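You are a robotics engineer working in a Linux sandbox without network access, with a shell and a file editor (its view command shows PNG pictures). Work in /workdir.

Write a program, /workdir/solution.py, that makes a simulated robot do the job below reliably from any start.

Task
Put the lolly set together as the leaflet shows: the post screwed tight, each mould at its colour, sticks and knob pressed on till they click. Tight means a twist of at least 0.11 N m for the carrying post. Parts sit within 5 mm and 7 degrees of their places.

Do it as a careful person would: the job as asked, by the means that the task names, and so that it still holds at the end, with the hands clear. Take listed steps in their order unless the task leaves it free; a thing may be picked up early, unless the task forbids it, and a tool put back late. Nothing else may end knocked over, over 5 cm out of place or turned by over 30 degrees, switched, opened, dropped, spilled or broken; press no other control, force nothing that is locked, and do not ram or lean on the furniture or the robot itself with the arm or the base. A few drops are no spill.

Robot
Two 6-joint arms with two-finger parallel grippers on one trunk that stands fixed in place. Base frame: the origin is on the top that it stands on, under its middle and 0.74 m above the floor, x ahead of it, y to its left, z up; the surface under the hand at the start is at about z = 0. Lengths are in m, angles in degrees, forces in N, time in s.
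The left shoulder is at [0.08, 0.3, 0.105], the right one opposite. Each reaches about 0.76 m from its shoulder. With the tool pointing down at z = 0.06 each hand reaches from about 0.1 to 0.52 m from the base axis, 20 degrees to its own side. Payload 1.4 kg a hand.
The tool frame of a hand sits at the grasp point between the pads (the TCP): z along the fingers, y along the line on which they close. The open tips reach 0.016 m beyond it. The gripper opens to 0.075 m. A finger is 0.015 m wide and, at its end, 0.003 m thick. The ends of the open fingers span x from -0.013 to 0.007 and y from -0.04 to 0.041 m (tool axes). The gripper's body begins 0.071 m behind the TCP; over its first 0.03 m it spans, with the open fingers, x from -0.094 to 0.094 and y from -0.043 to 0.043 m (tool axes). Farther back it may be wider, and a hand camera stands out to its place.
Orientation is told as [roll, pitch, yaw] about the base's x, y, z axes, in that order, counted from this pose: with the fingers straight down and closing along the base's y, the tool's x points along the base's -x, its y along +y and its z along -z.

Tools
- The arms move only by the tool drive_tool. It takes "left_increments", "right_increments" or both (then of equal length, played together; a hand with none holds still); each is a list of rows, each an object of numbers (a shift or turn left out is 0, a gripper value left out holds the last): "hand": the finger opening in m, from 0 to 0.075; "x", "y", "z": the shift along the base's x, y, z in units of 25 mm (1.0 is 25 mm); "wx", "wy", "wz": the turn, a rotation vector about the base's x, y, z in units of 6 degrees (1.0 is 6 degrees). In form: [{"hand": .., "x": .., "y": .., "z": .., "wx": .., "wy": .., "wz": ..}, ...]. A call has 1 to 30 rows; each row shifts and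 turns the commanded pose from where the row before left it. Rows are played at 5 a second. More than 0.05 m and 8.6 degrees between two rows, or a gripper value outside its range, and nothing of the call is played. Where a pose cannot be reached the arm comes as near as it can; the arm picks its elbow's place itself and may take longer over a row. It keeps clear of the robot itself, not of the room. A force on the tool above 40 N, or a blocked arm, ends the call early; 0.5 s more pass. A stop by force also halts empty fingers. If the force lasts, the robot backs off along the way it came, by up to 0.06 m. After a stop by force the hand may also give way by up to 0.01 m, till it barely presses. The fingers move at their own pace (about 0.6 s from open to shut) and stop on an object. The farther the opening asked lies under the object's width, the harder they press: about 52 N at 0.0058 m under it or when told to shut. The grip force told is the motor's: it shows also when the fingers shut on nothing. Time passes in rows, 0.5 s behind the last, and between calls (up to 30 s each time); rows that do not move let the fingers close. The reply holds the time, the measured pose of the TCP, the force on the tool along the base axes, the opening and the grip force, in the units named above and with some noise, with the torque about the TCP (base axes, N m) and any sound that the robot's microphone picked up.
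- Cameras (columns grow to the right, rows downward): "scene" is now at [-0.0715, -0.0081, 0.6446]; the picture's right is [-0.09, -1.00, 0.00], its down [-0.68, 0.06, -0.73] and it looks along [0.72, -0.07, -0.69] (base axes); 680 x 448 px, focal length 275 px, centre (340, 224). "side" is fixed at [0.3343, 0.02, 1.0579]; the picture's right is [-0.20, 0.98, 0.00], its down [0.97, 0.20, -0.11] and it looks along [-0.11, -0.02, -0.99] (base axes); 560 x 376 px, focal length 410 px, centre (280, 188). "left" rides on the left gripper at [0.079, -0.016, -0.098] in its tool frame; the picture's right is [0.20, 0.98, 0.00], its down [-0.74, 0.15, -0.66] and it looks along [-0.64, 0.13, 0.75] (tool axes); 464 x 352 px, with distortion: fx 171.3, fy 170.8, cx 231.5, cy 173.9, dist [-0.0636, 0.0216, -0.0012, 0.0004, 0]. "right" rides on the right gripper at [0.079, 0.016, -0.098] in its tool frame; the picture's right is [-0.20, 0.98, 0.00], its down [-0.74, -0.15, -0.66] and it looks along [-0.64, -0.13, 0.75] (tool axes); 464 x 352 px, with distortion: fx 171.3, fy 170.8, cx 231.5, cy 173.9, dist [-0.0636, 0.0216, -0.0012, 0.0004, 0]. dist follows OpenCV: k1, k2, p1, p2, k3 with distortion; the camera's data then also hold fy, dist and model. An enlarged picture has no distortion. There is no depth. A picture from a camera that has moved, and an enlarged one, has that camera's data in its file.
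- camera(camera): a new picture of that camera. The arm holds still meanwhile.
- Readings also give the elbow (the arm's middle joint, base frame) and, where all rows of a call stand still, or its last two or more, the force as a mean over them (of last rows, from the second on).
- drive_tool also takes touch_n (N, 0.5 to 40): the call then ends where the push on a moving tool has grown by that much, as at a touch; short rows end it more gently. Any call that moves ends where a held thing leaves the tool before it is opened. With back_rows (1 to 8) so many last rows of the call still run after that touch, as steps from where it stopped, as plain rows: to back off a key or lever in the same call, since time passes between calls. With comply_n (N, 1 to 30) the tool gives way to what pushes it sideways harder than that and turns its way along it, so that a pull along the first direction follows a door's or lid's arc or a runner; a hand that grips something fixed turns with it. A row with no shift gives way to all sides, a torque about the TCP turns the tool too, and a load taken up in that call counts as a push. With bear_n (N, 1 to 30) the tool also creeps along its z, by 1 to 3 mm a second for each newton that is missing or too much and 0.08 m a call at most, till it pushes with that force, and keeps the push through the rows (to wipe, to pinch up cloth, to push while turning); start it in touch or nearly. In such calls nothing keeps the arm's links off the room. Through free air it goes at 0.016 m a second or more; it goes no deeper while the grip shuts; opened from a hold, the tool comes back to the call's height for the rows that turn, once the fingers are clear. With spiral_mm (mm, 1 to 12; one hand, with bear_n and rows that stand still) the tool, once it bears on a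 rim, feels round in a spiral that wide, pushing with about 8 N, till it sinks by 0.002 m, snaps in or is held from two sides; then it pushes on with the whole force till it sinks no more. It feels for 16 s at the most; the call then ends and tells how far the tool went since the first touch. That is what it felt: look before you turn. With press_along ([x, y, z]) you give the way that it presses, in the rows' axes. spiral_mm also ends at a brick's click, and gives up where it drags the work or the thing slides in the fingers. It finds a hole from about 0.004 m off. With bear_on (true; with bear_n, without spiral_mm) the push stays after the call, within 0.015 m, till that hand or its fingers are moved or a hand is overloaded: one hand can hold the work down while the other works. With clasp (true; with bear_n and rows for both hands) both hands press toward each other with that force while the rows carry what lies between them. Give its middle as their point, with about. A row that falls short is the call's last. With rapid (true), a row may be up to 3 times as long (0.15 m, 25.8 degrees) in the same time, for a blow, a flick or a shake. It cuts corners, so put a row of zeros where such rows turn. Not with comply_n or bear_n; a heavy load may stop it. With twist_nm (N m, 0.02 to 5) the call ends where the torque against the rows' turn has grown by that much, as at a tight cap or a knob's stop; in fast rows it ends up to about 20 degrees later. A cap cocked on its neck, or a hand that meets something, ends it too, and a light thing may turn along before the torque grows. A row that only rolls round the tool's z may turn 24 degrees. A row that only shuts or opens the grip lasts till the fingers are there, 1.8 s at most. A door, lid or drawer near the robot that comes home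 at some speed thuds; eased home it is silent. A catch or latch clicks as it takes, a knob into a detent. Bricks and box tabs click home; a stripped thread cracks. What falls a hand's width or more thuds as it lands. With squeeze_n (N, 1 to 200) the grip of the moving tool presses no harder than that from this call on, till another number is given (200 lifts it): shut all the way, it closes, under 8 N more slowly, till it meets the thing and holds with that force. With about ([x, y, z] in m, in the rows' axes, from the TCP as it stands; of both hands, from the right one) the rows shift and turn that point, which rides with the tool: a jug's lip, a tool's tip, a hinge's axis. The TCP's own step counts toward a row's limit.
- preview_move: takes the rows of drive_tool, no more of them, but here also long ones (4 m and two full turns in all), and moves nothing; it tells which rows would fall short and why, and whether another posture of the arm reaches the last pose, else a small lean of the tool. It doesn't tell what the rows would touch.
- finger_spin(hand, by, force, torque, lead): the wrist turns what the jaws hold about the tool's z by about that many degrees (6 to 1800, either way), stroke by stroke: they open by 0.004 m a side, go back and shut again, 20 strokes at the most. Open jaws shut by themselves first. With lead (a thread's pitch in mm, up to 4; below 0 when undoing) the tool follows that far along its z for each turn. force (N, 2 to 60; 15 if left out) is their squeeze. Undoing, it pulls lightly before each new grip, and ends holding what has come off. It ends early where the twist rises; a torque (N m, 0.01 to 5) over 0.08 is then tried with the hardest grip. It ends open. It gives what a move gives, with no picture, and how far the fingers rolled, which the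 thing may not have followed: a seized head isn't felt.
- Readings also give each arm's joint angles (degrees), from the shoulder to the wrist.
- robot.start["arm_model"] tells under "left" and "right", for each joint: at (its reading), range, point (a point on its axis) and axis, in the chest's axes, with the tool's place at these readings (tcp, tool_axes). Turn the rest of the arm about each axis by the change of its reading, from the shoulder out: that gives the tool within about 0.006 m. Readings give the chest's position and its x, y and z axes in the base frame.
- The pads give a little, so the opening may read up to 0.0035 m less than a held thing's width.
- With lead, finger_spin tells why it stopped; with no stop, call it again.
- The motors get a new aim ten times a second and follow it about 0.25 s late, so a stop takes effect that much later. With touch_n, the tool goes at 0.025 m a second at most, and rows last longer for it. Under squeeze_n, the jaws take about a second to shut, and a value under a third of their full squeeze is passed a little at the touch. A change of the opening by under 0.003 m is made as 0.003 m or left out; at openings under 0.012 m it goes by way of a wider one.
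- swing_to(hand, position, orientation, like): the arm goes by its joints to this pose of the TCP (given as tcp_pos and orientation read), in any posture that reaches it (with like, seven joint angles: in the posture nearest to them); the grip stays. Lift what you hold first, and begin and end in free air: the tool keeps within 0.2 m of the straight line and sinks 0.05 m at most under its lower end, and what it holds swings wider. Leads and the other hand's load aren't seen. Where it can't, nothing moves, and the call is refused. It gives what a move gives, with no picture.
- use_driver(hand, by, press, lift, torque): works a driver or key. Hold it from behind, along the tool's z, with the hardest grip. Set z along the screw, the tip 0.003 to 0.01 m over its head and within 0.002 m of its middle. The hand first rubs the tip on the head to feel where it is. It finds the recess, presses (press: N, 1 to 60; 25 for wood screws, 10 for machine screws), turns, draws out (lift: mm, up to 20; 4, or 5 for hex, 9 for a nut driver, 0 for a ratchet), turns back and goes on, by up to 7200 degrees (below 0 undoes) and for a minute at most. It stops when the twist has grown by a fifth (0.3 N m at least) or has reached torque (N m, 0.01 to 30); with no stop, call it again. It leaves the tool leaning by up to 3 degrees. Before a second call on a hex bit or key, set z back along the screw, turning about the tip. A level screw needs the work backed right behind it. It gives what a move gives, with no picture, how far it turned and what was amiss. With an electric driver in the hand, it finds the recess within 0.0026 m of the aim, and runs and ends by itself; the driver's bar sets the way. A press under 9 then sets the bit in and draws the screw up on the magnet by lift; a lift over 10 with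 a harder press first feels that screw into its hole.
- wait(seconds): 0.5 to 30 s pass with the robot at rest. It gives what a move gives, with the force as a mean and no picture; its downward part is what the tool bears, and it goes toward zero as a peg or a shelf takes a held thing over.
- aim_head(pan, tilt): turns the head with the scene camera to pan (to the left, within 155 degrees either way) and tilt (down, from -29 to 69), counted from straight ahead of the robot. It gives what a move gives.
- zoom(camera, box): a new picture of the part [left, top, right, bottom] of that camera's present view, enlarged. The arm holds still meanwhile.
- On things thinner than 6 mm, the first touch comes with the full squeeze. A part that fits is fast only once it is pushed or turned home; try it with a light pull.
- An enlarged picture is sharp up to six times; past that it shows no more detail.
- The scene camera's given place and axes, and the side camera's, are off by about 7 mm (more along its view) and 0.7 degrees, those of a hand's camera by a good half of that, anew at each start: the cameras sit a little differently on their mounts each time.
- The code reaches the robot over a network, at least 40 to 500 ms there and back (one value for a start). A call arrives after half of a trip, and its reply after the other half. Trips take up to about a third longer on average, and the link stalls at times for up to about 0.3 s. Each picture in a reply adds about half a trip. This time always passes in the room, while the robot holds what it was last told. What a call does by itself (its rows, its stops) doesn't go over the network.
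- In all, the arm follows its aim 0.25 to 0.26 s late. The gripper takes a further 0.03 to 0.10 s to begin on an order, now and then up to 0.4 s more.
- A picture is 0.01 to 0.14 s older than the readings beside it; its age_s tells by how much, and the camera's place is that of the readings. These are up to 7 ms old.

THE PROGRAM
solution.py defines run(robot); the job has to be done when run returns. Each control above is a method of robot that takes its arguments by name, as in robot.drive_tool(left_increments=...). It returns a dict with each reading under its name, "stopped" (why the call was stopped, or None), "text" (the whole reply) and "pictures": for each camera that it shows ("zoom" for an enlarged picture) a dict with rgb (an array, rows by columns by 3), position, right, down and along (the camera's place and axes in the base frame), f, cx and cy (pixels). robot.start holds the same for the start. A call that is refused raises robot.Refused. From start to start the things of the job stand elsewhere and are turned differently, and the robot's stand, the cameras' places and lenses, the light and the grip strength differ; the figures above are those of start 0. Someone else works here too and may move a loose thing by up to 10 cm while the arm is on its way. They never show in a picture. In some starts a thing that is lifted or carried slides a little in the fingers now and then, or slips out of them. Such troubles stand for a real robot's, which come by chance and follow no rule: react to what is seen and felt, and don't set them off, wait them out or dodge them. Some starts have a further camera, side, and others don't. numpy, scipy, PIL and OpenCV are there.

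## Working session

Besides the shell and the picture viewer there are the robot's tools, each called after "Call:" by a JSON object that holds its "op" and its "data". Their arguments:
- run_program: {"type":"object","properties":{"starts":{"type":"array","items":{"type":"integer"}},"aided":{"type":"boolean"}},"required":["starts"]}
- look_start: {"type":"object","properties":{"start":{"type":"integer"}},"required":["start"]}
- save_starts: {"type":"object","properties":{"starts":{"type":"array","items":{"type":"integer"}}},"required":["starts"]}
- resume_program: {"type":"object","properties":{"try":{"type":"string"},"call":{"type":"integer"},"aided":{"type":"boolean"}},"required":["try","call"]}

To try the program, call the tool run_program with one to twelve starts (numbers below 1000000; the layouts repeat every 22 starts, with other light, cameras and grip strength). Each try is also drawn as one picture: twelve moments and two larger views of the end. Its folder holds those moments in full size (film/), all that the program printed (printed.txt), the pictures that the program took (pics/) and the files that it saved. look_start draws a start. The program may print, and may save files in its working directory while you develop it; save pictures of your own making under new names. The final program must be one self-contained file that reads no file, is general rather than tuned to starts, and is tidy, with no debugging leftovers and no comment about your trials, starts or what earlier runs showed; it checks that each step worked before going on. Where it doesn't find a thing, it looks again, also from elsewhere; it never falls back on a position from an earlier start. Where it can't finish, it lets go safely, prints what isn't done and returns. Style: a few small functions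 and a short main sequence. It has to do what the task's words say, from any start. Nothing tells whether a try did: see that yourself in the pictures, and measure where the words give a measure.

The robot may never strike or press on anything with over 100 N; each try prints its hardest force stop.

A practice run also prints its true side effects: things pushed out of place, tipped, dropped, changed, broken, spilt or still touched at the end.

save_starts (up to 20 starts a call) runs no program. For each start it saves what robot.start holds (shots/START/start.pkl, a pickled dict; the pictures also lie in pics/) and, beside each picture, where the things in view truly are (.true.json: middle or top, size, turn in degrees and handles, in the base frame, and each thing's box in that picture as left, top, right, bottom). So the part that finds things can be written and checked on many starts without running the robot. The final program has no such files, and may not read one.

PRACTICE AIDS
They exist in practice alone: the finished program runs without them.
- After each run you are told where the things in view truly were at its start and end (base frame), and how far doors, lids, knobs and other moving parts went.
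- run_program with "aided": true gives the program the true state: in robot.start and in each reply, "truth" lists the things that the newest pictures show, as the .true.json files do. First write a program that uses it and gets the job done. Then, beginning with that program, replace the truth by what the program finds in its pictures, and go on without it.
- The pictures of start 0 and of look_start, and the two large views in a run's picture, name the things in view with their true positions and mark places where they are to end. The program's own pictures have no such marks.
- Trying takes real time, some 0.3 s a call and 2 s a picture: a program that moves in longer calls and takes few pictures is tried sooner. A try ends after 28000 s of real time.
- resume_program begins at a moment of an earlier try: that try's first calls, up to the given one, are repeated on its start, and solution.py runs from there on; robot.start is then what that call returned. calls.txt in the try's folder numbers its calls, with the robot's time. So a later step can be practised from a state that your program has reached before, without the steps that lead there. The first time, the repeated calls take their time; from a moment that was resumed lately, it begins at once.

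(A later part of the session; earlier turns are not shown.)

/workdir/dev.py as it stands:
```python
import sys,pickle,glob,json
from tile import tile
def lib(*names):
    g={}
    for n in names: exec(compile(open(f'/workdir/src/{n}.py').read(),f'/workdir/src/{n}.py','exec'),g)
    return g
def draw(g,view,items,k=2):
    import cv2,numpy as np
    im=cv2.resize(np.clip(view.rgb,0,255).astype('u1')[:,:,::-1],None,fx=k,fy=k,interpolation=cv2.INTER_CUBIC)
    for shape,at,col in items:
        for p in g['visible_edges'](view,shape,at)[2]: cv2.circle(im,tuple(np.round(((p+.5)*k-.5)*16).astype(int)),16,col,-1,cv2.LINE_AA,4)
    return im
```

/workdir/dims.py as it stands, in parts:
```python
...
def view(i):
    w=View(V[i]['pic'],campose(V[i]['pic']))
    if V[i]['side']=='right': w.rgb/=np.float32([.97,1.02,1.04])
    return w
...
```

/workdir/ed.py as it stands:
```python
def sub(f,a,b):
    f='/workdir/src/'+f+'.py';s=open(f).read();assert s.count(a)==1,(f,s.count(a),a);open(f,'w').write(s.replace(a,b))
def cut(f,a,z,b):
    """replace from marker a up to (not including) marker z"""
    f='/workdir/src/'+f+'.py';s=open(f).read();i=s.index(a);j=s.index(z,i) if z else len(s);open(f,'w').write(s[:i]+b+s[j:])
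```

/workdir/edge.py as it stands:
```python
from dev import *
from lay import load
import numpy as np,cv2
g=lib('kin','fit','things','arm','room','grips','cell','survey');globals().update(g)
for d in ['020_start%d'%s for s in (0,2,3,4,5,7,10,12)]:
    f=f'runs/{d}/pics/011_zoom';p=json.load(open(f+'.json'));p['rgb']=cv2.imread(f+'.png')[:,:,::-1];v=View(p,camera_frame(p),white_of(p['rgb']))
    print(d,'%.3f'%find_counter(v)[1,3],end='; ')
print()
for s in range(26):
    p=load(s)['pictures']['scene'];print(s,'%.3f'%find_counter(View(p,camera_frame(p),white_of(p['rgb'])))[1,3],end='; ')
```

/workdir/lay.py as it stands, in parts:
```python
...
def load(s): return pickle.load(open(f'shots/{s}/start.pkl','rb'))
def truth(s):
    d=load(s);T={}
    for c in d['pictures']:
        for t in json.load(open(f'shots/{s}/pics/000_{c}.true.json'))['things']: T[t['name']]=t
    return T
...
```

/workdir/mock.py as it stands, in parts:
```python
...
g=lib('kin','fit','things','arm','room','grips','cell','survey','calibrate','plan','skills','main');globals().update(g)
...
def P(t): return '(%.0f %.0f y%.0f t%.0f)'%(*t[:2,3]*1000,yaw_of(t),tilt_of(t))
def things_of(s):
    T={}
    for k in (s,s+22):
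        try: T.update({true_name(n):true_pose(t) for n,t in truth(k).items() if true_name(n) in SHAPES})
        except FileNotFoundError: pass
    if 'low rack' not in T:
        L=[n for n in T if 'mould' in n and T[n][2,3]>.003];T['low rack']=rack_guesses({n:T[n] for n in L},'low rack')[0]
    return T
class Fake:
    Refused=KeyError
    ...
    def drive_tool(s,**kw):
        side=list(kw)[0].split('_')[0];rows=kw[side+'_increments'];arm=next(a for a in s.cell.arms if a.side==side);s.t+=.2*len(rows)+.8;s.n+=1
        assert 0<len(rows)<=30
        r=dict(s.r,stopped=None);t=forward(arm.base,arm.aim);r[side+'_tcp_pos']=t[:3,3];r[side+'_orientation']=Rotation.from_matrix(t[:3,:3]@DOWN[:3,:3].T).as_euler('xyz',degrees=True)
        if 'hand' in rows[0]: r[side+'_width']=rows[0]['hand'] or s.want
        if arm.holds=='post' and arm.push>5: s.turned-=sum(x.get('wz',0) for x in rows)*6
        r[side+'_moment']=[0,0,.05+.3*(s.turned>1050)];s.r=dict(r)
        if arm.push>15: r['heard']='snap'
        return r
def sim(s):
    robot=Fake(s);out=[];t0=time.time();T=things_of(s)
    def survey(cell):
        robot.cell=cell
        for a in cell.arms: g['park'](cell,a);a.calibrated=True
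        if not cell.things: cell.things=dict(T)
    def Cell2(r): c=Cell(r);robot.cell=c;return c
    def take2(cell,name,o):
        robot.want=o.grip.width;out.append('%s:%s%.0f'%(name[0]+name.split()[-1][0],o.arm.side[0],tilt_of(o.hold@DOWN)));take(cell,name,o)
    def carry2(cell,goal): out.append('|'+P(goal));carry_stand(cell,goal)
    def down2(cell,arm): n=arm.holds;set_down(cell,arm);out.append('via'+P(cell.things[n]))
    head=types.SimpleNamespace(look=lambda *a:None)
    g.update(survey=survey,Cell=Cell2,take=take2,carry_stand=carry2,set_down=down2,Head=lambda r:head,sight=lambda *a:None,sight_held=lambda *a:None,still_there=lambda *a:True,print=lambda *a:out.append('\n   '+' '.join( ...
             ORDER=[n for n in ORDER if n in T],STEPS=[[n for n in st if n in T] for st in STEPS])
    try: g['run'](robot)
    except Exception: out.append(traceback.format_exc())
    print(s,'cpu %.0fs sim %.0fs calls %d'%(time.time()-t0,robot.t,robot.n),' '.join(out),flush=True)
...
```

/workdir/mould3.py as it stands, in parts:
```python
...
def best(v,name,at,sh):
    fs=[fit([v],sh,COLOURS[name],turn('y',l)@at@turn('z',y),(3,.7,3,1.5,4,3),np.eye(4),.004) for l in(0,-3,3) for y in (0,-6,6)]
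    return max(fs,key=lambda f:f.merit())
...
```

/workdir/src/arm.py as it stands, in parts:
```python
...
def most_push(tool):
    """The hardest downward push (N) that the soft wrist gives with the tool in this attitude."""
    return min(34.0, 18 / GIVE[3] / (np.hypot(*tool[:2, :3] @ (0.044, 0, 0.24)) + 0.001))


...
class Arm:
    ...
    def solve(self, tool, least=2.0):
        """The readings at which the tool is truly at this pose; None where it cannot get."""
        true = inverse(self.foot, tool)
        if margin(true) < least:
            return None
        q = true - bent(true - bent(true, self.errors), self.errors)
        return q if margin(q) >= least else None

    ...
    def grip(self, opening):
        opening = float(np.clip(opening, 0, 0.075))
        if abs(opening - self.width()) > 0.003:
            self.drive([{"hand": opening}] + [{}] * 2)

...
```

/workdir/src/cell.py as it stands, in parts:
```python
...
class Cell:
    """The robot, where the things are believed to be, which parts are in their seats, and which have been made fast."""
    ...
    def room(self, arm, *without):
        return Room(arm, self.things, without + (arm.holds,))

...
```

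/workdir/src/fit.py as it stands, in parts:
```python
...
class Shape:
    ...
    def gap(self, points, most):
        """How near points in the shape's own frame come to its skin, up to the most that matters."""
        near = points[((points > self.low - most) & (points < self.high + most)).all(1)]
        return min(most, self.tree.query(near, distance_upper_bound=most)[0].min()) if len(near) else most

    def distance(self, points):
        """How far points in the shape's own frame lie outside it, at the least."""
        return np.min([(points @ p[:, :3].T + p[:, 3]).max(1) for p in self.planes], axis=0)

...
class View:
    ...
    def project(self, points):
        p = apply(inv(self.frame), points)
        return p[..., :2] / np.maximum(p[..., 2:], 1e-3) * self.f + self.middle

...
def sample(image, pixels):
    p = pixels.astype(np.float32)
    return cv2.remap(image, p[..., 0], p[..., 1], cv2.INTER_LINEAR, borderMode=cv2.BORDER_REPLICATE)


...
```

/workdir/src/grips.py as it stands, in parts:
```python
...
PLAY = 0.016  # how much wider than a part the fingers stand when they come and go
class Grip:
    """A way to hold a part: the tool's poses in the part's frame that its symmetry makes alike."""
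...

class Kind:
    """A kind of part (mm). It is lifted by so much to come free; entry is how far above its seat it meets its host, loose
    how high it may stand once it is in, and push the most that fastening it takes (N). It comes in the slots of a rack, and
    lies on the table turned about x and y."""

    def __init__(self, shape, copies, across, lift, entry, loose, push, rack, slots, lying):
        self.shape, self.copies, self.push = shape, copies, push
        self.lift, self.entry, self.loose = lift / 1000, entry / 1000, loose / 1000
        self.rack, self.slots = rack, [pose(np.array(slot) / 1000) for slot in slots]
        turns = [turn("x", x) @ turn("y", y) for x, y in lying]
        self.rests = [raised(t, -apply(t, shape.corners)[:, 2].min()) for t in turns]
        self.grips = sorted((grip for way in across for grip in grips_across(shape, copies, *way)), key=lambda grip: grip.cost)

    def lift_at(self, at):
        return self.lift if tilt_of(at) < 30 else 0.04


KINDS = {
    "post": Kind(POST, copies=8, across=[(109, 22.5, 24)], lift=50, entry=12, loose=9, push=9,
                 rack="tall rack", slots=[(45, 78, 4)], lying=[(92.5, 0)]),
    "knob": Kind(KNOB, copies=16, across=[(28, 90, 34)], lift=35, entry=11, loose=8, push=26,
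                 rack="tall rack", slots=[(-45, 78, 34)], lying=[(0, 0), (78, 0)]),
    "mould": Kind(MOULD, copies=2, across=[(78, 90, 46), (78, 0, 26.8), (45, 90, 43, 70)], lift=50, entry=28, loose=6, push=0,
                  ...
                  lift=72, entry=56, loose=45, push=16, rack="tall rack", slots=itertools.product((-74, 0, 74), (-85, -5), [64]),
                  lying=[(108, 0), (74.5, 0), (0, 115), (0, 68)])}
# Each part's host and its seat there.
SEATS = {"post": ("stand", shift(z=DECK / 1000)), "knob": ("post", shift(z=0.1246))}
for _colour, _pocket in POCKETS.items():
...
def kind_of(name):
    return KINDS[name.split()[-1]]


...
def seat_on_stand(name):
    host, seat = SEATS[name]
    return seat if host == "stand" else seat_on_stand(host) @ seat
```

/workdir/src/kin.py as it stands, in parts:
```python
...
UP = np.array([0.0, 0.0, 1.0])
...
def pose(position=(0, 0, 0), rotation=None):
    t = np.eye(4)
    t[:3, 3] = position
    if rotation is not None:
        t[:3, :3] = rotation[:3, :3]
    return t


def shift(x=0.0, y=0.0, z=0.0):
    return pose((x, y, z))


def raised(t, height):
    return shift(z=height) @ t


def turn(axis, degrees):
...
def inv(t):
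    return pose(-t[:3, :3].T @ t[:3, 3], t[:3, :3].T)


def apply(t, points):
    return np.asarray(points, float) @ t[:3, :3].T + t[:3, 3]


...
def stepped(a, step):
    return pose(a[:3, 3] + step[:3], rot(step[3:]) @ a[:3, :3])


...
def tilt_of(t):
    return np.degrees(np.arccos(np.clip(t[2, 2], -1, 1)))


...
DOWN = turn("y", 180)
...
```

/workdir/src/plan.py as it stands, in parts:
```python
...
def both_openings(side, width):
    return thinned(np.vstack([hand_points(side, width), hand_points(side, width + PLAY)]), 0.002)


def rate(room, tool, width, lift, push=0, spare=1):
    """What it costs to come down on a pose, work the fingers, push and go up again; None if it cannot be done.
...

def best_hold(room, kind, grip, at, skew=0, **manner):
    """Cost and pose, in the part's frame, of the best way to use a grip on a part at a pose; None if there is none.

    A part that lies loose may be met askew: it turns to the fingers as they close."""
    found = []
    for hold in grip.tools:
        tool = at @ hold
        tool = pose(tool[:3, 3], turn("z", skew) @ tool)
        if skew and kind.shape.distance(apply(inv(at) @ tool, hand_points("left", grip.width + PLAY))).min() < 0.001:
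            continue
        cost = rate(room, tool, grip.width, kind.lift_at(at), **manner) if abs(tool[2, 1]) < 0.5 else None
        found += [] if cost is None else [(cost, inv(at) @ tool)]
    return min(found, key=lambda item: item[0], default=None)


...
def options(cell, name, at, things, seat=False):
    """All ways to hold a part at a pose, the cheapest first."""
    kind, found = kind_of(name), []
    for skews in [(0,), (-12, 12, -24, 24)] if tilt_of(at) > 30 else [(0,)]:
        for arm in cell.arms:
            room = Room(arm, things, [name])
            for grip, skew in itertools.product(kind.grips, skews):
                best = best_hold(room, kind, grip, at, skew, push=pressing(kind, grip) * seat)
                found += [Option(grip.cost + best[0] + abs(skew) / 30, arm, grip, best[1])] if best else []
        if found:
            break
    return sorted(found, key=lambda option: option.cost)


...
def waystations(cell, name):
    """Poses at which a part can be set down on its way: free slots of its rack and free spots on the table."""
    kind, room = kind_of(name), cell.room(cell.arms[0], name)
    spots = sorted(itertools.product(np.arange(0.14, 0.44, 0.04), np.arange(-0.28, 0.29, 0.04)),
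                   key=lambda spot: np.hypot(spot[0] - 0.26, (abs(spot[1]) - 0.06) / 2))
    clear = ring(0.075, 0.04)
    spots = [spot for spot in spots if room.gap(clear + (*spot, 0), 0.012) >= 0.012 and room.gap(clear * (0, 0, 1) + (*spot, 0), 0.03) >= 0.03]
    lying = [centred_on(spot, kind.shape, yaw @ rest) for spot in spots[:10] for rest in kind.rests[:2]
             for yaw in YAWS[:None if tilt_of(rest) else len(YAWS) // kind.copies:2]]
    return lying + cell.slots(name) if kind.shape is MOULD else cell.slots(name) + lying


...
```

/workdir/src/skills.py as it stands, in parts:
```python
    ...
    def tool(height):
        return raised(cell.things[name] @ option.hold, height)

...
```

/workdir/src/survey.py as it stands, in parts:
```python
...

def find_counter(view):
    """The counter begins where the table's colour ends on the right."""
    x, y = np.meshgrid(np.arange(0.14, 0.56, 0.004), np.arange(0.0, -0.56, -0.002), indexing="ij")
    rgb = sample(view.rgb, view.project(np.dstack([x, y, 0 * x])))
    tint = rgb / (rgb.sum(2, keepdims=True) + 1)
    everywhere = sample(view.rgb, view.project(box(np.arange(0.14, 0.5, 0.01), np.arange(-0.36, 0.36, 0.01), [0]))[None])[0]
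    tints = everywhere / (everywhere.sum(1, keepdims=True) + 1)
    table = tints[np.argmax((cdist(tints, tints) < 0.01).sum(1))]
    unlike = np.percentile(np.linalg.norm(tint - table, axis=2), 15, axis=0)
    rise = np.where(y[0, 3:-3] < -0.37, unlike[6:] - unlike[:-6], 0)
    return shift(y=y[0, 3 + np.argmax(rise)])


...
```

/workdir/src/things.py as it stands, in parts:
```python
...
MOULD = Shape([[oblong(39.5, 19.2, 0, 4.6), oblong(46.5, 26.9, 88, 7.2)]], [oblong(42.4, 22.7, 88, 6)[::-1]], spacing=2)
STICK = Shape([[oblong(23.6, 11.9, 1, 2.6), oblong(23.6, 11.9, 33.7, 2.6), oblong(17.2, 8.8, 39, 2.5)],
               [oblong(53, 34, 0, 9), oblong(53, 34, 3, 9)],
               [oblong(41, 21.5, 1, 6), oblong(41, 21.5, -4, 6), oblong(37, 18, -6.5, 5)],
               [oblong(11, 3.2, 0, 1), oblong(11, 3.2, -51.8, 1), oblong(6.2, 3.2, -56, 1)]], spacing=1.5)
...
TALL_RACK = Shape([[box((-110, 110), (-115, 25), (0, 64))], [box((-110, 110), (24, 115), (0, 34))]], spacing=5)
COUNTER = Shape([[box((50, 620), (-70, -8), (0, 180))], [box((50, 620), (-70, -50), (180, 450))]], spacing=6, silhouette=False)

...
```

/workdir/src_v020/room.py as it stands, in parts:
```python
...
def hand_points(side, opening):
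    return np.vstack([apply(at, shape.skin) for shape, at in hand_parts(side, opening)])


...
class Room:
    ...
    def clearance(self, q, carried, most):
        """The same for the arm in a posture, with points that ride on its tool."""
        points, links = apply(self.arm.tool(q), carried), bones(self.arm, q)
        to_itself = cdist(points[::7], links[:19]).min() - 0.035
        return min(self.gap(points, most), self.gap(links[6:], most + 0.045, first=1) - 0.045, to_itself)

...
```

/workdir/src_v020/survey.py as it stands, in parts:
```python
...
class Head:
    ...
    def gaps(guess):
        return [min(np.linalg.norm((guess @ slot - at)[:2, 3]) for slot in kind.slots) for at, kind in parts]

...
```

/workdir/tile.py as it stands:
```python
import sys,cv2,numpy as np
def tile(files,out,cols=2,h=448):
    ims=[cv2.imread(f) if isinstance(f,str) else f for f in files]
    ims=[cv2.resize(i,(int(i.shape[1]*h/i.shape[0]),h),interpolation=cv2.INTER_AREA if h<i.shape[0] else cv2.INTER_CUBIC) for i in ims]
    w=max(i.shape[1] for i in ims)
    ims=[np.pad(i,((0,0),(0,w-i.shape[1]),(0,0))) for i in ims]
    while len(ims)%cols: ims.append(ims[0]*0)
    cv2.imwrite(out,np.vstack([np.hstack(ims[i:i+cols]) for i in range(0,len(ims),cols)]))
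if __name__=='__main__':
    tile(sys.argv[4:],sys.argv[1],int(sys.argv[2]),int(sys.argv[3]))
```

View /tmp/a.png

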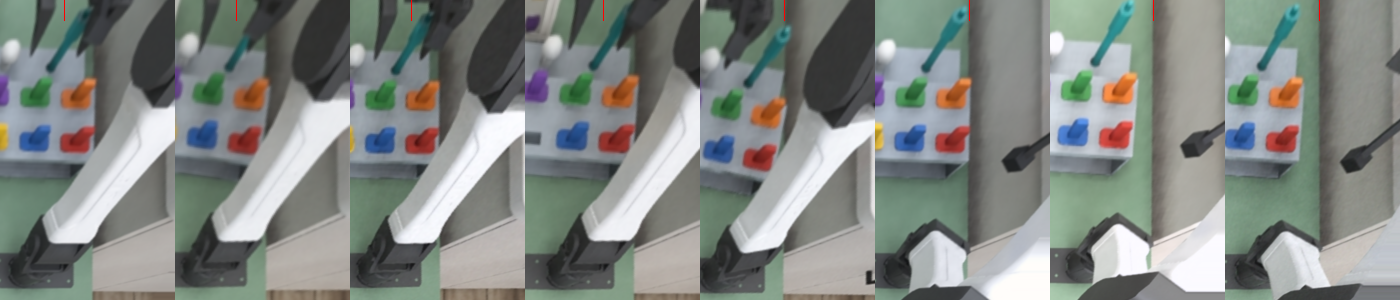

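```bash
cd /workdir; python - <<'E'
from ed import *
cut('survey','def find_counter(','def survey(','''def find_counter(view):
    """The counter begins where the table's colour ends on the right."""
    x, y = np.meshgrid(np.arange(0.14, 0.6, 0.004), np.arange(0.36, -0.56, -0.002), indexing="ij")
    rgb = sample(view.rgb, view.project(np.dstack([x, y, 0 * x])))
    tint = rgb / (rgb.sum(2, keepdims=True) + 1)
    some = tint[:90:3, :360:6].reshape(-1, 3)
    table = some[np.argmax((cdist(some, some) < 0.01).sum(1))]
    unlike = np.percentile(np.linalg.norm(tint - table, axis=2), 8, axis=0)
    return shift(y=y[0, 3 + np.argmax((unlike[6:] - unlike[:-6]) * (y[0, 3:-3] < -0.37))])


''')
s=open('mock.py').read()
s=s.replace("        if arm.push>15: r['heard']='snap'\n","        if arm.push==7 and most_push(arm.tool())>=kind_of(arm.holds).push: r['heard']='snap'\n")
s=s.replace("    return T\n","    T['counter']=shift(y=EDGE[s%22])\n    return T\n")
s=s.replace("def things_of","EDGE=[-.414,-.438,-.438,-.442,-.444,-.498,-.458,-.442,-.448,-.438,-.432,-.496,-.444,-.488,-.442,-.44,-.456,-.436,-.448,-.42,-.45,-.42]\ndef things_of")
s=s.replace("still_there=lambda *a:True,","still_there=lambda *a:True,follow_stand=lambda *a:True,")
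open('mock.py','w').write(s)
E
python edge.py; echo; (timeout 560 python mock.py 0 3 5 > /tmp/m1.txt 2>&1 &  timeout 560 python mock.py 11 13 12 > /tmp/m2.txt 2>&1; wait); cat /tmp/m1.txt /tmp/m2.txt
```

```text
020_start0 -0.414; 020_start2 -0.438; 020_start3 -0.442; 020_start4 -0.442; 020_start5 -0.498; 020_start7 -0.442; 020_start10 -0.432; 020_start12 -0.444; 
0 -0.416; 1 -0.436; 2 -0.434; 3 -0.438; 4 -0.440; 5 -0.496; 6 -0.458; 7 -0.436; 8 -0.448; 9 -0.438; 10 -0.432; 11 -0.498; 12 -0.444; 13 -0.488; 14 -0.442; 15 -0.440; 16 -0.458; 17 -0.436; 18 -0.448; 19 -0.420; 20 -0.450; 21 -0.436; 22 -0.470; 23 -0.426; 24 -0.450; 25 -0.450; 
0 cpu 56s sim 1935s calls 698 pp:r35 pp:l25 kk:r35 |(220 -30 y32 t0) kk:l40 kk:l30 ym:l45 om:l50 rm:l20 |(230 50 y152 t0) kk:r35 kk:l30 ys:r110 via(188 -120 y90 t75) ys:r70 ys:r20 os:r45 rs:r20 |(270 -30 y-149 t0) kk:l40 pm:l35 bm:l50 gm:l35 |(330 -20 y-43 t0) kk:l40 ps:r20 bs:r40 gs:r20 
   The lolly set is put together.
3 cpu 214s sim 1090s calls 411 pp:r45 pp:l25 kk:r45 kk:l30 |(316 5 y42 t0) kk:l40 kk:l30 ym:l35 om:l50 rm:l35 |(306 5 y139 t0) kk:r40 ys:r20 os:r45 
   Looking again, because there is no way to take the red stick anywhere 
   Looking again, because there is no way to take the red stick anywhere 
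   Looking again, because there is no way to take the red stick anywhere 
   Looking again, because there is no way to take the red stick anywhere 
   Looking again, because there is no way to take the red stick anywhere 
   Looking again, because there is no way to take the red stick anywhere 
   Looking again, because there is no way to take the red stick anywhere 
   Looking again, because there is no way to take the red stick anywhere 
   Looking again, because there is no way to take the red stick anywhere 
   Looking again, because there is no way to take the red stick anywhere 
   Looking again, because there is no way to take the red stick anywhere 
   Looking again, because there is no way to take the red stick anywhere 
   Looking again, because there is no way to take the red stick anywhere 
   Looking again, because there is no way to take the red stick anywhere 
   Looking again, because there is no way to take the red stick anywhere 
   Looking again, because there is no way to take the red stick anywhere 
   Looking again, because there is no way to take the red stick anywhere 
   Looking again, because there is no way to take the red stick anywhere 
   Looking again, because there is no way to take the red stick anywhere 
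   Looking again, because there is no way to take the red stick anywhere 
   Not done: red stick, purple mould, blue mould, green mould, purple stick, blue stick, green stick
11 cpu 48s sim 1631s calls 594 pp:r20 pp:r20 kk:r25 ym:l30 om:l45 rm:l20 |(348 -55 y148 t0) kk:r40 ys:r20 os:r45 |(208 -35 y-167 t0) kk:r30 pm:l30 bm:l50 gm:l20 |(348 -55 y-62 t0) kk:l40 ps:r20 bs:l75 bs:r45 gs:r20 
   The lolly set is put together.
13 cpu 200s sim 1299s calls 478 pp:r20 pp:r20 kk:r25 |(215 -46 y43 t0) kk:r35 ym:l35 om:l50 rm:l20 |(335 -36 y148 t0) kk:l40 ys:r20 os:r45 rs:r80 via(133 156 y-60 t108) |(235 -46 y28 t0) kk:l40 rs:l110 via(187 156 y60 t75) rs:r30 |(195 -46 y-137 t0) kk:l40 
   Looking again, because a pose is out of the left arm's reach |(195 -46 y-137 t0) kk:l40 
   Looking again, because a pose is out of the left arm's reach |(195 -46 y-137 t0) kk:l40 
   Looking again, because a pose is out of the left arm's reach |(195 -46 y-137 t0) kk:l40 
   Looking again, because a pose is out of the left arm's reach |(195 -46 y-137 t0) kk:l40 
   Looking again, because a pose is out of the left arm's reach |(195 -46 y-137 t0) kk:l40 
   Looking again, because a pose is out of the left arm's reach |(195 -46 y-137 t0) kk:l40 
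   Looking again, because a pose is out of the left arm's reach |(195 -46 y-137 t0) kk:l40 
   Looking again, because a pose is out of the left arm's reach |(195 -46 y-137 t0) kk:l40 
   Looking again, because a pose is out of the left arm's reach |(195 -46 y-137 t0) kk:l40 
   Looking again, because a pose is out of the left arm's reach |(195 -46 y-137 t0) kk:l40 
   Looking again, because a pose is out of the left arm's reach |(195 -46 y-137 t0) kk:l40 
   Looking again, because a pose is out of the left arm's reach |(195 -46 y-137 t0) kk:l40 
   Looking again, because a pose is out of the left arm's reach |(195 -46 y-137 t0) kk:l40 
   Looking again, because a pose is out of the left arm's reach |(195 -46 y-137 t0) kk:l40 
   Looking again, because a pose is out of the left arm's reach |(195 -46 y-137 t0) kk:l40 
   Looking again, because a pose is out of the left arm's reach |(195 -46 y-137 t0) kk:l40 
   Looking again, because a pose is out of the left arm's reach |(195 -46 y-137 t0) kk:l40 
   Looking again, because a pose is out of the left arm's reach |(195 -46 y-137 t0) kk:l40 
   Looking again, because a pose is out of the left arm's reach |(195 -46 y-137 t0) kk:l40 
   Looking again, because a pose is out of the left arm's reach 
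   Not done: purple mould, blue mould, green mould, purple stick, blue stick, green stick
12 cpu 47s sim 1724s calls 631 pp:r45 pp:r25 kk:r35 ym:l35 om:l45 rm:l40 ys:l110 via(224 33 y30 t75) ys:r50 os:r45 rs:r20 |(253 -35 y-152 t0) kk:r40 pm:l35 bm:l50 gm:l30 |(263 35 y-32 t0) kk:l40 kk:l30 ps:r20 bs:r50 gs:r20 
   The lolly set is put together.
```

```bash
cd /workdir; python - <<'E'
from lay import truth
from tile import tile
import cv2,glob,json
for s in (0,3,25,5,11,12,13,14):
    T=truth(s)
    print(s,[(n,t['centre'],t['yaw'],t['tilt']) for n,t in T.items() if ('stick' in n and t['tilt']>30) or 'tall' in n])
E
ls runs/020_start3/*red_stick*; python tile.py /tmp/a.png 2 400 runs/020_start3/d*locate*red_stick.jpg runs/020_start3/pics/011_zoom.png
```

```text
0 [('yellow lolly stick', [0.295, -0.126, 0.02], 118.0, 108), ('tall drainer', [0.361, -0.289, 0.032], -94.0, 0)]
3 [('red lolly stick', [0.246, -0.398, 0.02], -11.0, 108), ('tall drainer', [0.37, -0.261, 0.032], -88.0, 0)]
25 [('red lolly stick', [0.246, -0.398, 0.02], -11.0, 108), ('tall drainer', [0.37, -0.261, 0.032], -88.0, 0)]
5 [('red lolly stick', [0.149, -0.414, 0.02], -118.0, 108), ('tall drainer', [0.32, -0.315, 0.032], -90.0, 0)]
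11 [('tall drainer', [0.32, -0.315, 0.032], -90.0, 0)]
12 [('yellow lolly stick', [0.196, -0.131, 0.02], -59.0, 108), ('tall drainer', [0.37, -0.265, 0.032], -90.0, 0)]
13 [('red lolly stick', [0.147, -0.422, 0.02], -104.0, 108), ('tall drainer', [0.317, -0.298, 0.032], -89.0, 0)]
14 [('yellow lolly stick', [0.227, -0.142, 0.02], -79.0, 108), ('tall drainer', [0.37, -0.265, 0.032], -90.0, 0)]
runs/020_start3/d011_locate_1.3s_red_stick.jpg
```

View /tmp/a.png

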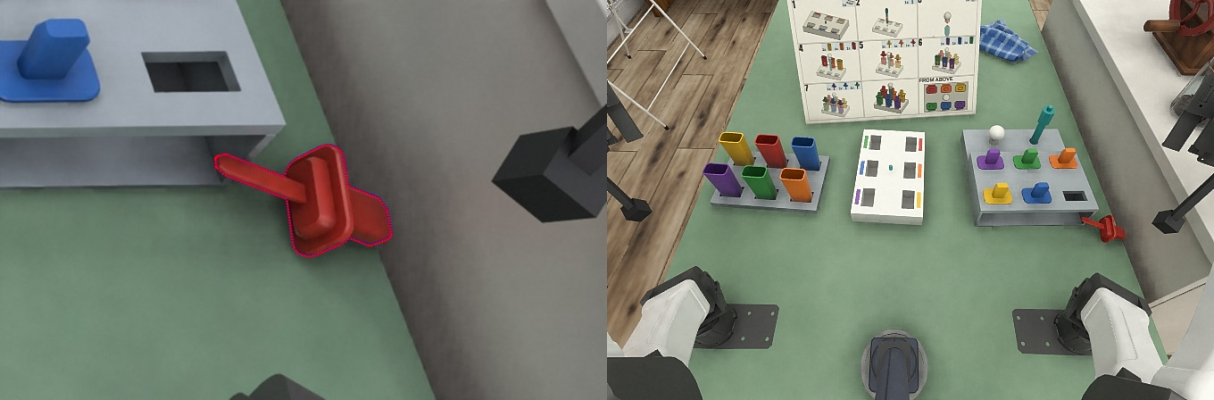

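```bash
cd /workdir; python - <<'E'
from ed import *
sub('grips','''class Kind:''','''def flange_grips():
    """Grips on a stick's flange and plug from their rim, to get it out of a corner."""
    for angle in range(-80, 91, 10):
        tools = [shift(z=-0.00175) @ turn("z", angle) @ turn("x", 90) @ turn("z", roll) @ shift(x=0.001, z=-back / 1000)
                 for roll in (0, 180) for back in range(22, 36)]
        for alike in (tools[:14], tools[14:]):
            tool = next(tool for tool in alike if STICK.distance(apply(tool, hand_points("left", 0.014))).min() > 0.0015)
            yield Grip(tool, 2, 0.0095, 9)


class Kind:''')
sub('grips','lying=[(108, 0), (74.5, 0), (0, 115), (0, 68)])}\n','lying=[(108, 0), (74.5, 0), (0, 115), (0, 68)])}\nKINDS["stick"].grips += flange_grips()\n')
sub('plan','for rest in kind.rests[:2]','for rest in kind.rests[:1 + (kind.shape is MOULD)]')
sub('things','(-70, -8), (0, 180)','(-70, -12), (0, 180)')
E
cat > fl.py <<'E'
from mock import *
s=int(sys.argv[1]);cell=Cell(types.SimpleNamespace(start=load(s)));cell.things=things_of(s)
name=next(n for n,t in cell.things.items() if 'stick' in n and tilt_of(t)>30)
print([ '%.0f'%(np.linalg.norm(g.tools[0][:2,3])*1000) for g in KINDS['stick'].grips if g.cost==9])
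t=time.time()
for o in options(cell,name,cell.things[name],cell.things):
    tool=cell.things[name]@o.hold;q=o.arm.solve(tool);print(o.arm.side,'w%.0f'%(o.grip.width*1000),'cost %.1f'%o.cost,'tilt %.0f'%tilt_of(tool@DOWN),q.round(),'gap %.1f'%(1000*cell.room(o.arm,name).clearance(q,both_openings(o.arm.side,round(o.grip.width,4)),.03)))
print(time.time()-t)
E
for s in 3 5 13; do python fl.py $s | head -14; done
```

```text
['30', '30', '30', '30', '30', '30', '30', '30', '29', '29', '28', '28', '27', '27', '25', '25', '24', '24', '25', '25', '27', '27', '28', '28', '29', '29', '30', '30', '30', '30', '30', '30', '30', '30', '30', '30']
5.396981716156006
['30', '30', '30', '30', '30', '30', '30', '30', '29', '29', '28', '28', '27', '27', '25', '25', '24', '24', '25', '25', '27', '27', '28', '28', '29', '29', '30', '30', '30', '30', '30', '30', '30', '30', '30', '30']
right w10 cost 9.6 tilt 18 [-84. -37. 150.  56. -14.  36.] gap 8.6
0.1468830108642578
['30', '30', '30', '30', '30', '30', '30', '30', '29', '29', '28', '28', '27', '27', '25', '25', '24', '24', '25', '25', '27', '27', '28', '28', '29', '29', '30', '30', '30', '30', '30', '30', '30', '30', '30', '30']
right w11 cost 4.4 tilt 38 [-66. -42. 156.  40. -29. -45.] gap 4.4
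right w11 cost 6.1 tilt 38 [-68. -43. 155.  43. -29. -47.] gap 8.3
right w11 cost 6.7 tilt 28 [-58. -36. 150.  45. -19. -40.] gap 4.9
0.1838057041168213
```

```bash
cd /workdir; cat > fl2.py <<'E'
from mock import *
s=int(sys.argv[1]);cell=Cell(types.SimpleNamespace(start=load(s)));cell.things=things_of(s)
name=next(n for n,t in cell.things.items() if 'stick' in n and tilt_of(t)>30)
arm=cell.arms[1];room=cell.room(arm,name);at=cell.things[name];print(at.round(3))
names=['foot','pole','leaf']+['other']*(len(room.bodies)-3-len(cell.things)+1)+[n for n in cell.things if n!=name]
for g_ in KINDS['stick'].grips:
  if g_.cost==9:
    for h in g_.tools:
        tool=at@h;q=arm.solve(tool,0)
        if q is None or tool[2,2]>0: continue
        pts=apply(tool,both_openings('right',.0095));gaps={n:b[0].gap(apply(b[1],pts),.02) for n,b in zip(names,room.bodies)}
        print(tool[:3,2].round(2),q.round(),'zmin %.0f'%(pts[:,2].min()*1000),{n:round(v*1000,1) for n,v in gaps.items() if v<.02},'%.1f'%(room.clearance(q,both_openings('right',.0095),.02)*1000))
E
python fl2.py 3
```

```text
[[ 0.982 -0.059 -0.181  0.244]
 [-0.191 -0.303 -0.934 -0.406]
 [ 0.     0.951 -0.309  0.017]
 [ 0.     0.     0.     1.   ]]
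[-0.44  0.36 -0.82] [-29.  34.  94.  86.  -5. -25.] zmin 19 {'tall rack': np.float64(19.9), 'counter': np.float64(0.4)} -40.6
[-0.28  0.35 -0.89] [-32.  25. 102.  78.  -8. -26.] zmin 21 {'tall rack': np.float64(20.0), 'counter': np.float64(0.4)} -42.7
[-0.11  0.33 -0.94] [-35.  16. 110.  71. -12. -27.] zmin 20 {'tall rack': np.float64(19.7), 'counter': np.float64(0.5)} -38.8
[ 0.06  0.3  -0.95] [-38.   7. 118.  63. -16. -28.] zmin 21 {'tall rack': np.float64(19.9), 'counter': np.float64(0.5)} -29.8
[ 0.23  0.27 -0.94] [-42.  -2. 126.  56. -20. -29.] zmin 20 {'counter': np.float64(0.5)} -20.6
[ 0.39  0.22 -0.89] [-47. -10. 134.  50. -26. -31.] zmin 21 {'counter': np.float64(0.6)} -20.0
[ 0.54  0.17 -0.82] [-52. -19. 142.  43. -32. -32.] zmin 19 {'foot': np.float64(11.1), 'counter': np.float64(0.6)} -26.3
[ 0.68  0.11 -0.73] [-59. -26. 150.  38. -39. -34.] zmin 18 {'foot': np.float64(1.8), 'counter': np.float64(0.8)} -29.9
[ 0.79  0.05 -0.61] [-87. -26. 169.  37. -52. 113.] zmin -8 {'foot': np.float64(2.5), 'counter': np.float64(1.1)} -6.1
[ 0.79  0.05 -0.61] [-66. -33. 157.  32. -48. -36.] zmin 15 {'foot': np.float64(0.9), 'counter': np.float64(0.8)} -20.1
[ 0.88 -0.01 -0.48] [-94. -15. 174.  26. -61. 104.] zmin -29 {'foot': np.float64(1.2), 'counter': np.float64(0.7)} -26.8
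[ 0.88 -0.01 -0.48] [-74. -39. 165.  26. -57. -38.] zmin -12 {'foot': np.float64(1.6), 'counter': np.float64(0.3)} -9.6
[ 0.94 -0.08 -0.33] [-83. -41. 173.  19. -68. -39.] zmin -37 {'foot': np.float64(1.3), 'counter': np.float64(1.2)} -35.4
```

```bash
cd /workdir; python - <<'E'
from ed import *
sub('plan','def best_hold(room, kind, grip, at, skew=0, **manner):','def best_hold(room, kind, grip, at, skew=None, **manner):')
sub('plan','''        tool = pose(tool[:3, 3], turn("z", skew) @ tool)
        if skew and kind.shape.distance(apply(inv(at) @ tool, hand_points("left", grip.width + PLAY))).min() < 0.001:
            continue
        cost = rate(room, tool, grip.width, kind.lift_at(at), **manner) if abs(tool[2, 1]) < 0.5 else None
        found += [] if cost is None else [(cost, inv(at) @ tool)]
''','''        if skew is not None:
            tool = stepped(tool @ shift(z=0.008), np.r_[0, 0, 0, np.radians(skew)]) @ shift(z=-0.008)
        cost = rate(room, tool, grip.width, kind.lift_at(at), **manner) if abs(tool[2, 1]) < 0.5 else None
        if cost is not None and (skew is None or kind.shape.distance(
                apply(inv(at) @ tool, hand_points("left", grip.width + PLAY))).min() > 0.001):
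            found.append((cost + (0 if skew is None else np.linalg.norm(skew) / 30), inv(at) @ tool))
''')
sub('plan','''    for skews in [(0,), (-12, 12, -24, 24)] if tilt_of(at) > 30 else [(0,)]:
''','''    turned = [UP * turn_ for turn_ in (-12, 12, -24, 24)]
    leaning = [UP * turn_ + at[:3, 0] * lean for turn_ in (-12, 0, 12) for lean in (-28, -18, 18, 28)]
    for skews in [[None], turned, leaning] if tilt_of(at) > 30 else [[None]]:
''')
sub('plan','grip.cost + best[0] + abs(skew) / 30','grip.cost + best[0]')
E
for s in 3; do python fl.py $s | head -24; done
```

```text
['30', '30', '30', '30', '30', '30', '30', '30', '29', '29', '28', '28', '27', '27', '25', '25', '24', '24', '25', '25', '27', '27', '28', '28', '29', '29', '30', '30', '30', '30', '30', '30', '30', '30', '30', '30']
right w10 cost 10.1 tilt 38 [-38. -44. 156.  33. -16. -38.] gap 12.1
right w10 cost 10.5 tilt 48 [-49. -53. 163.  30. -29. -44.] gap 12.8
right w10 cost 11.2 tilt 38 [-47. -36. 152.  36. -27. -42.] gap 3.9
2.105640411376953
```

```bash
cd /workdir; python - <<'E'
s=open('mock.py').read()
s=s.replace("print=lambda *a:out.append('\\n   '+' '.join(map(str,a))),","print=note,")
s=s.replace("    head=types","""    def note(*a):
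        tb=sys.exc_info()[2];out.append('\\n   '+' '.join(map(str,a))+(' @'+'>'.join('%s:%d'%(f.name,f.lineno) for f in traceback.extract_tb(tb)[1:] if 'src' in f.filename) if tb else ''))
        if sum('Looking' in o for o in out)>3: raise RuntimeError
    head=types""")
s=s.replace("out.append(traceback.format_exc())","out.append(traceback.format_exc()[-300:])")
open('mock.py','w').write(s)
E
(timeout 560 python mock.py 0 3 5 > /tmp/m1.txt 2>&1 &  timeout 560 python mock.py 13 12 14 > /tmp/m2.txt 2>&1; wait); cat /tmp/m1.txt /tmp/m2.txt
```

```text
0 cpu 68s sim 1957s calls 706 pp:r35 pp:l25 kk:r35 |(220 -30 y32 t0) kk:l40 kk:l30 ym:l45 om:l50 rm:l20 |(230 50 y152 t0) kk:r35 kk:l30 ys:r90 via(132 -120 y-90 t108) ys:r70 ys:r20 os:r45 rs:r20 |(270 -30 y-149 t0) kk:l40 pm:l35 bm:l50 gm:l35 |(330 -20 y-43 t0) kk:l40 ps:r20 bs:r40 gs:r20 
   The lolly set is put together.
3 cpu 93s sim 2045s calls 733 pp:r45 pp:l25 kk:r45 kk:l30 |(316 5 y42 t0) kk:l40 kk:l30 ym:l35 om:l50 rm:l35 |(306 5 y139 t0) kk:r40 ys:r20 os:r45 rs:r104 via(220 192 y-0 t108) |(226 -55 y27 t0) kk:l40 rs:l80 rs:l20 |(316 5 y-138 t0) kk:r40 kk:r35 pm:l35 bm:l50 gm:l35 |(306 5 y-41 t0) kk:r40 ps:r20 bs:r50 gs:r20 
   The lolly set is put together.
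5 cpu 55s sim 819s calls 321 pp:r20 pp:r20 kk:r25 ym:l35 om:l40 rm:l30 |(226 -36 y162 t0) kk:r40 
   Looking again, because a pose is out of the right arm's reach @put_on:82>fetch:54>carry_stand:234>follow:148>need:94 |(226 -36 y161 t0) kk:r40 
   Looking again, because a pose is out of the right arm's reach @put_on:82>fetch:54>carry_stand:234>follow:148>need:94 |(226 -36 y161 t0) kk:r40 
   Looking again, because a pose is out of the right arm's reach @put_on:82>fetch:54>carry_stand:234>follow:148>need:94 |(226 -36 y161 t0) kk:r40 
   Looking again, because a pose is out of the right arm's reach @put_on:82>fetch:54>carry_stand:234>follow:148>need:94 in.py", line 96, in assemble
    print("Looking again, because", trouble)
    ~~~~~^^^^^^^^^^^^^^^^^^^^^^^^^^^^^^^^^^^
  File "/workdir/mock.py", line 43, in note
    if sum('Looking' in o for o in out)>3: raise RuntimeError
                                           ^^^^^^^^^^^^^^^^^^
RuntimeError

13 cpu 119s sim 1795s calls 642 pp:r20 pp:r20 kk:r25 |(215 -46 y43 t0) kk:r35 ym:l35 om:l50 rm:l20 |(335 -36 y148 t0) kk:l40 ys:r20 os:r45 rs:r70 via(176 113 y-30 t108) |(315 -36 y28 t0) kk:l40 kk:r30 rs:l80 rs:l20 |(235 -46 y-152 t0) kk:l40 kk:r40 pm:l20 bm:l50 gm:l35 |(335 -36 y-32 t0) kk:r40 
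   Looking again, because a pose is out of the right arm's reach @put_on:82>fetch:54>carry_stand:234>follow:148>need:94 |(335 -36 y-32 t0) kk:r40 
   Looking again, because a pose is out of the right arm's reach @put_on:82>fetch:54>carry_stand:234>follow:148>need:94 |(335 -36 y-32 t0) kk:r40 
   Looking again, because a pose is out of the right arm's reach @put_on:82>fetch:54>carry_stand:234>follow:148>need:94 |(335 -36 y-32 t0) kk:r40 
   Looking again, because a pose is out of the right arm's reach @put_on:82>fetch:54>carry_stand:234>follow:148>need:94 in.py", line 96, in assemble
    print("Looking again, because", trouble)
    ~~~~~^^^^^^^^^^^^^^^^^^^^^^^^^^^^^^^^^^^
  File "/workdir/mock.py", line 43, in note
    if sum('Looking' in o for o in out)>3: raise RuntimeError
                                           ^^^^^^^^^^^^^^^^^^
RuntimeError

12 cpu 58s sim 1780s calls 644 pp:r45 pp:r25 kk:r35 ym:l35 om:l45 rm:l40 ys:r70 via(213 -36 y-120 t108) ys:r85 ys:l30 os:r45 rs:r20 |(253 -35 y-152 t0) kk:r40 pm:l35 bm:l50 gm:l30 |(263 35 y-32 t0) kk:l40 kk:l30 ps:r20 bs:r50 gs:r20 
   The lolly set is put together.
14 cpu 53s sim 1792s calls 650 pp:r45 pp:r25 kk:r35 |(335 3 y42 t0) kk:l40 kk:l35 ym:l35 om:l50 rm:l35 |(305 3 y140 t0) kk:r40 ys:r75 ys:r20 os:r45 rs:r20 |(285 -17 y-145 t0) kk:l40 pm:l35 bm:l50 gm:l35 |(305 3 y-40 t0) kk:l40 ps:r20 bs:r50 gs:r20 
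   The lolly set is put together.
```

```bash
cd /workdir; cat > dbg.py <<'E'
import mock
from mock import *
_ls=g['longest_stroke']
def ls(cell,path):
    o,poses=_ls(cell,path);print('stand',P(cell.things['stand']),'knob',P(cell.things['knob']),len(path),len(poses))
    for at in poses: print(P(at),[None if q is None else q.round() for q in [o.arm.solve(raised(at@seat_on_stand('knob')@o.hold,h),0) for h in (0,.016)]])
    ls.n+=1
    if ls.n>1: sys.exit()
    return o,poses
ls.n=0;g['longest_stroke']=ls
sim(5)
E
python dbg.py 2>&1 | head -50
```

```text
stand (326 -56 y4 t0) knob (326 -56 y22 t0) 30 24
(326 -56 y4 t0) [array([51.,  0., 95., 55., 28., 39.]), array([51.,  1., 91., 59., 28., 39.])]
(316 -56 y4 t0) [array([52., -1., 96., 56., 28., 41.]), array([52., -0., 92., 59., 28., 41.])]
(306 -56 y4 t0) [array([54., -2., 97., 57., 29., 42.]), array([54., -1., 93., 60., 29., 42.])]
(296 -56 y4 t0) [array([55., -3., 98., 58., 30., 44.]), array([55., -2., 93., 61., 30., 44.])]
(286 -56 y4 t0) [array([57., -4., 99., 59., 31., 46.]), array([57., -3., 94., 62., 31., 46.])]
(276 -56 y4 t0) [array([59., -5., 99., 60., 31., 48.]), array([59., -4., 95., 63., 31., 48.])]
(266 -56 y4 t0) [array([ 61.,  -6., 100.,  61.,  32.,  49.]), array([60., -5., 95., 65., 32., 49.])]
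(256 -56 y4 t0) [array([ 62.,  -6., 100.,  62.,  33.,  51.]), array([62., -6., 96., 66., 33., 51.])]
(246 -56 y4 t0) [array([ 64.,  -7., 101.,  64.,  34.,  54.]), array([64., -6., 96., 67., 34., 54.])]
(236 -66 y12 t0) [array([ 64., -13., 106.,  60.,  30.,  45.]), array([ 64., -12., 102.,  63.,  30.,  45.])]
(226 -76 y19 t0) [array([ 64., -18., 110.,  57.,  27.,  37.]), array([ 64., -17., 106.,  60.,  27.,  37.])]
(216 -86 y26 t0) [array([ 63., -23., 114.,  55.,  22.,  30.]), array([ 63., -22., 110.,  58.,  22.,  30.])]
(206 -86 y34 t0) [array([ 63., -26., 116.,  54.,  18.,  23.]), array([ 63., -25., 112.,  57.,  18.,  23.])]
(196 -86 y42 t0) [array([ 63., -28., 117.,  53.,  13.,  17.]), array([ 63., -27., 113.,  56.,  13.,  17.])]
(186 -76 y49 t0) [array([ 64., -28., 118.,  52.,   9.,  12.]), array([ 64., -27., 113.,  55.,   9.,  12.])]
(176 -66 y56 t0) [array([ 65., -28., 118.,  50.,   5.,   7.]), array([ 65., -27., 113.,  54.,   5.,   7.])]
(166 -66 y64 t0) [array([ 65., -29., 118.,  51.,   0.,   1.]), array([ 65., -28., 114.,  54.,   0.,   1.])]
(156 -56 y72 t0) [array([ 66., -28., 118.,  50.,  -4.,  -4.]), array([ 66., -27., 113.,  53.,  -4.,  -4.])]
(156 -56 y79 t0) [array([ 63., -27., 117.,  51., -10., -12.]), array([ 63., -26., 113.,  54., -10., -12.])]
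(156 -66 y86 t0) [array([ 59., -28., 117.,  54., -18., -21.]), array([ 59., -27., 113.,  57., -18., -21.])]
(156 -66 y94 t0) [array([ 57., -26., 116.,  56., -24., -30.]), array([ 57., -25., 111.,  60., -24., -30.])]
(166 -66 y102 t0) [array([ 52., -22., 113.,  60., -30., -41.]), array([ 52., -21., 108.,  64., -30., -41.])]
(176 -56 y109 t0) [array([ 50., -16., 108.,  64., -34., -51.]), array([ 50., -15., 104.,  68., -34., -51.])]
(186 -46 y116 t0) [array([ 49.,  -9., 102.,  69., -37., -61.]), array([ 49.,  -9.,  98.,  73., -37., -62.])]
stand (326 -56 y4 t0) knob (326 -56 y22 t0) 30 24
(326 -56 y4 t0) [array([51.,  0., 95., 55., 28., 39.]), array([51.,  1., 91., 59., 28., 39.])]
(316 -56 y4 t0) [array([52., -1., 96., 56., 28., 41.]), array([52., -0., 92., 59., 28., 41.])]
(306 -56 y4 t0) [array([54., -2., 97., 57., 29., 42.]), array([54., -1., 93., 60., 29., 42.])]
(296 -56 y4 t0) [array([55., -3., 98., 58., 30., 44.]), array([55., -2., 93., 61., 30., 44.])]
(286 -56 y4 t0) [array([57., -4., 99., 59., 31., 46.]), array([57., -3., 94., 62., 31., 46.])]
(276 -56 y4 t0) [array([59., -5., 99., 60., 31., 48.]), array([59., -4., 95., 63., 31., 48.])]
(266 -56 y4 t0) [array([ 61.,  -6., 100.,  61.,  32.,  49.]), array([60., -5., 95., 65., 32., 49.])]
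(256 -56 y4 t0) [array([ 62.,  -6., 100.,  62.,  33.,  51.]), array([62., -6., 96., 66., 33., 51.])]
(246 -56 y4 t0) [array([ 64.,  -7., 101.,  64.,  34.,  54.]), array([64., -6., 96., 67., 34., 54.])]
(236 -66 y11 t0) [array([ 64., -13., 106.,  60.,  30.,  45.]), array([ 64., -12., 102.,  63.,  30.,  45.])]
(226 -76 y19 t0) [array([ 64., -18., 110.,  57.,  27.,  37.]), array([ 64., -17., 106.,  60.,  27.,  37.])]
(216 -86 y26 t0) [array([ 63., -23., 114.,  55.,  22.,  30.]), array([ 63., -22., 110.,  58.,  22.,  30.])]
(206 -86 y34 t0) [array([ 63., -26., 116.,  54.,  18.,  23.]), array([ 63., -25., 112.,  57.,  18.,  23.])]
(196 -86 y41 t0) [array([ 63., -28., 117.,  53.,  13.,  17.]), array([ 63., -27., 113.,  56.,  13.,  17.])]
(186 -76 y49 t0) [array([ 64., -28., 118.,  52.,   9.,  12.]), array([ 64., -27., 113.,  55.,   9.,  12.])]
(176 -66 y56 t0) [array([ 65., -28., 118.,  50.,   5.,   7.]), array([ 65., -27., 113.,  54.,   5.,   7.])]
(166 -66 y64 t0) [array([ 65., -29., 118.,  51.,   0.,   1.]), array([ 65., -28., 114.,  54.,   0.,   1.])]
(156 -56 y71 t0) [array([ 66., -28., 118.,  50.,  -4.,  -4.]), array([ 66., -27., 113.,  53.,  -4.,  -4.])]
(156 -56 y79 t0) [array([ 63., -27., 117.,  51., -10., -12.]), array([ 63., -26., 113.,  54., -10., -12.])]
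(156 -66 y86 t0) [array([ 59., -28., 117.,  54., -18., -21.]), array([ 59., -27., 113.,  57., -18., -21.])]
(156 -66 y94 t0) [array([ 57., -26., 116.,  56., -24., -30.]), array([ 57., -25., 111.,  60., -24., -30.])]
(166 -66 y101 t0) [array([ 52., -22., 113.,  60., -30., -41.]), array([ 52., -21., 108.,  64., -30., -41.])]
(176 -56 y109 t0) [array([ 50., -16., 108.,  64., -34., -51.]), array([ 50., -15., 104.,  68., -34., -51.])]
(186 -46 y116 t0) [array([ 49.,  -9., 102.,  69., -37., -61.]), array([ 49.,  -9.,  98.,  73., -37., -62.])]
```

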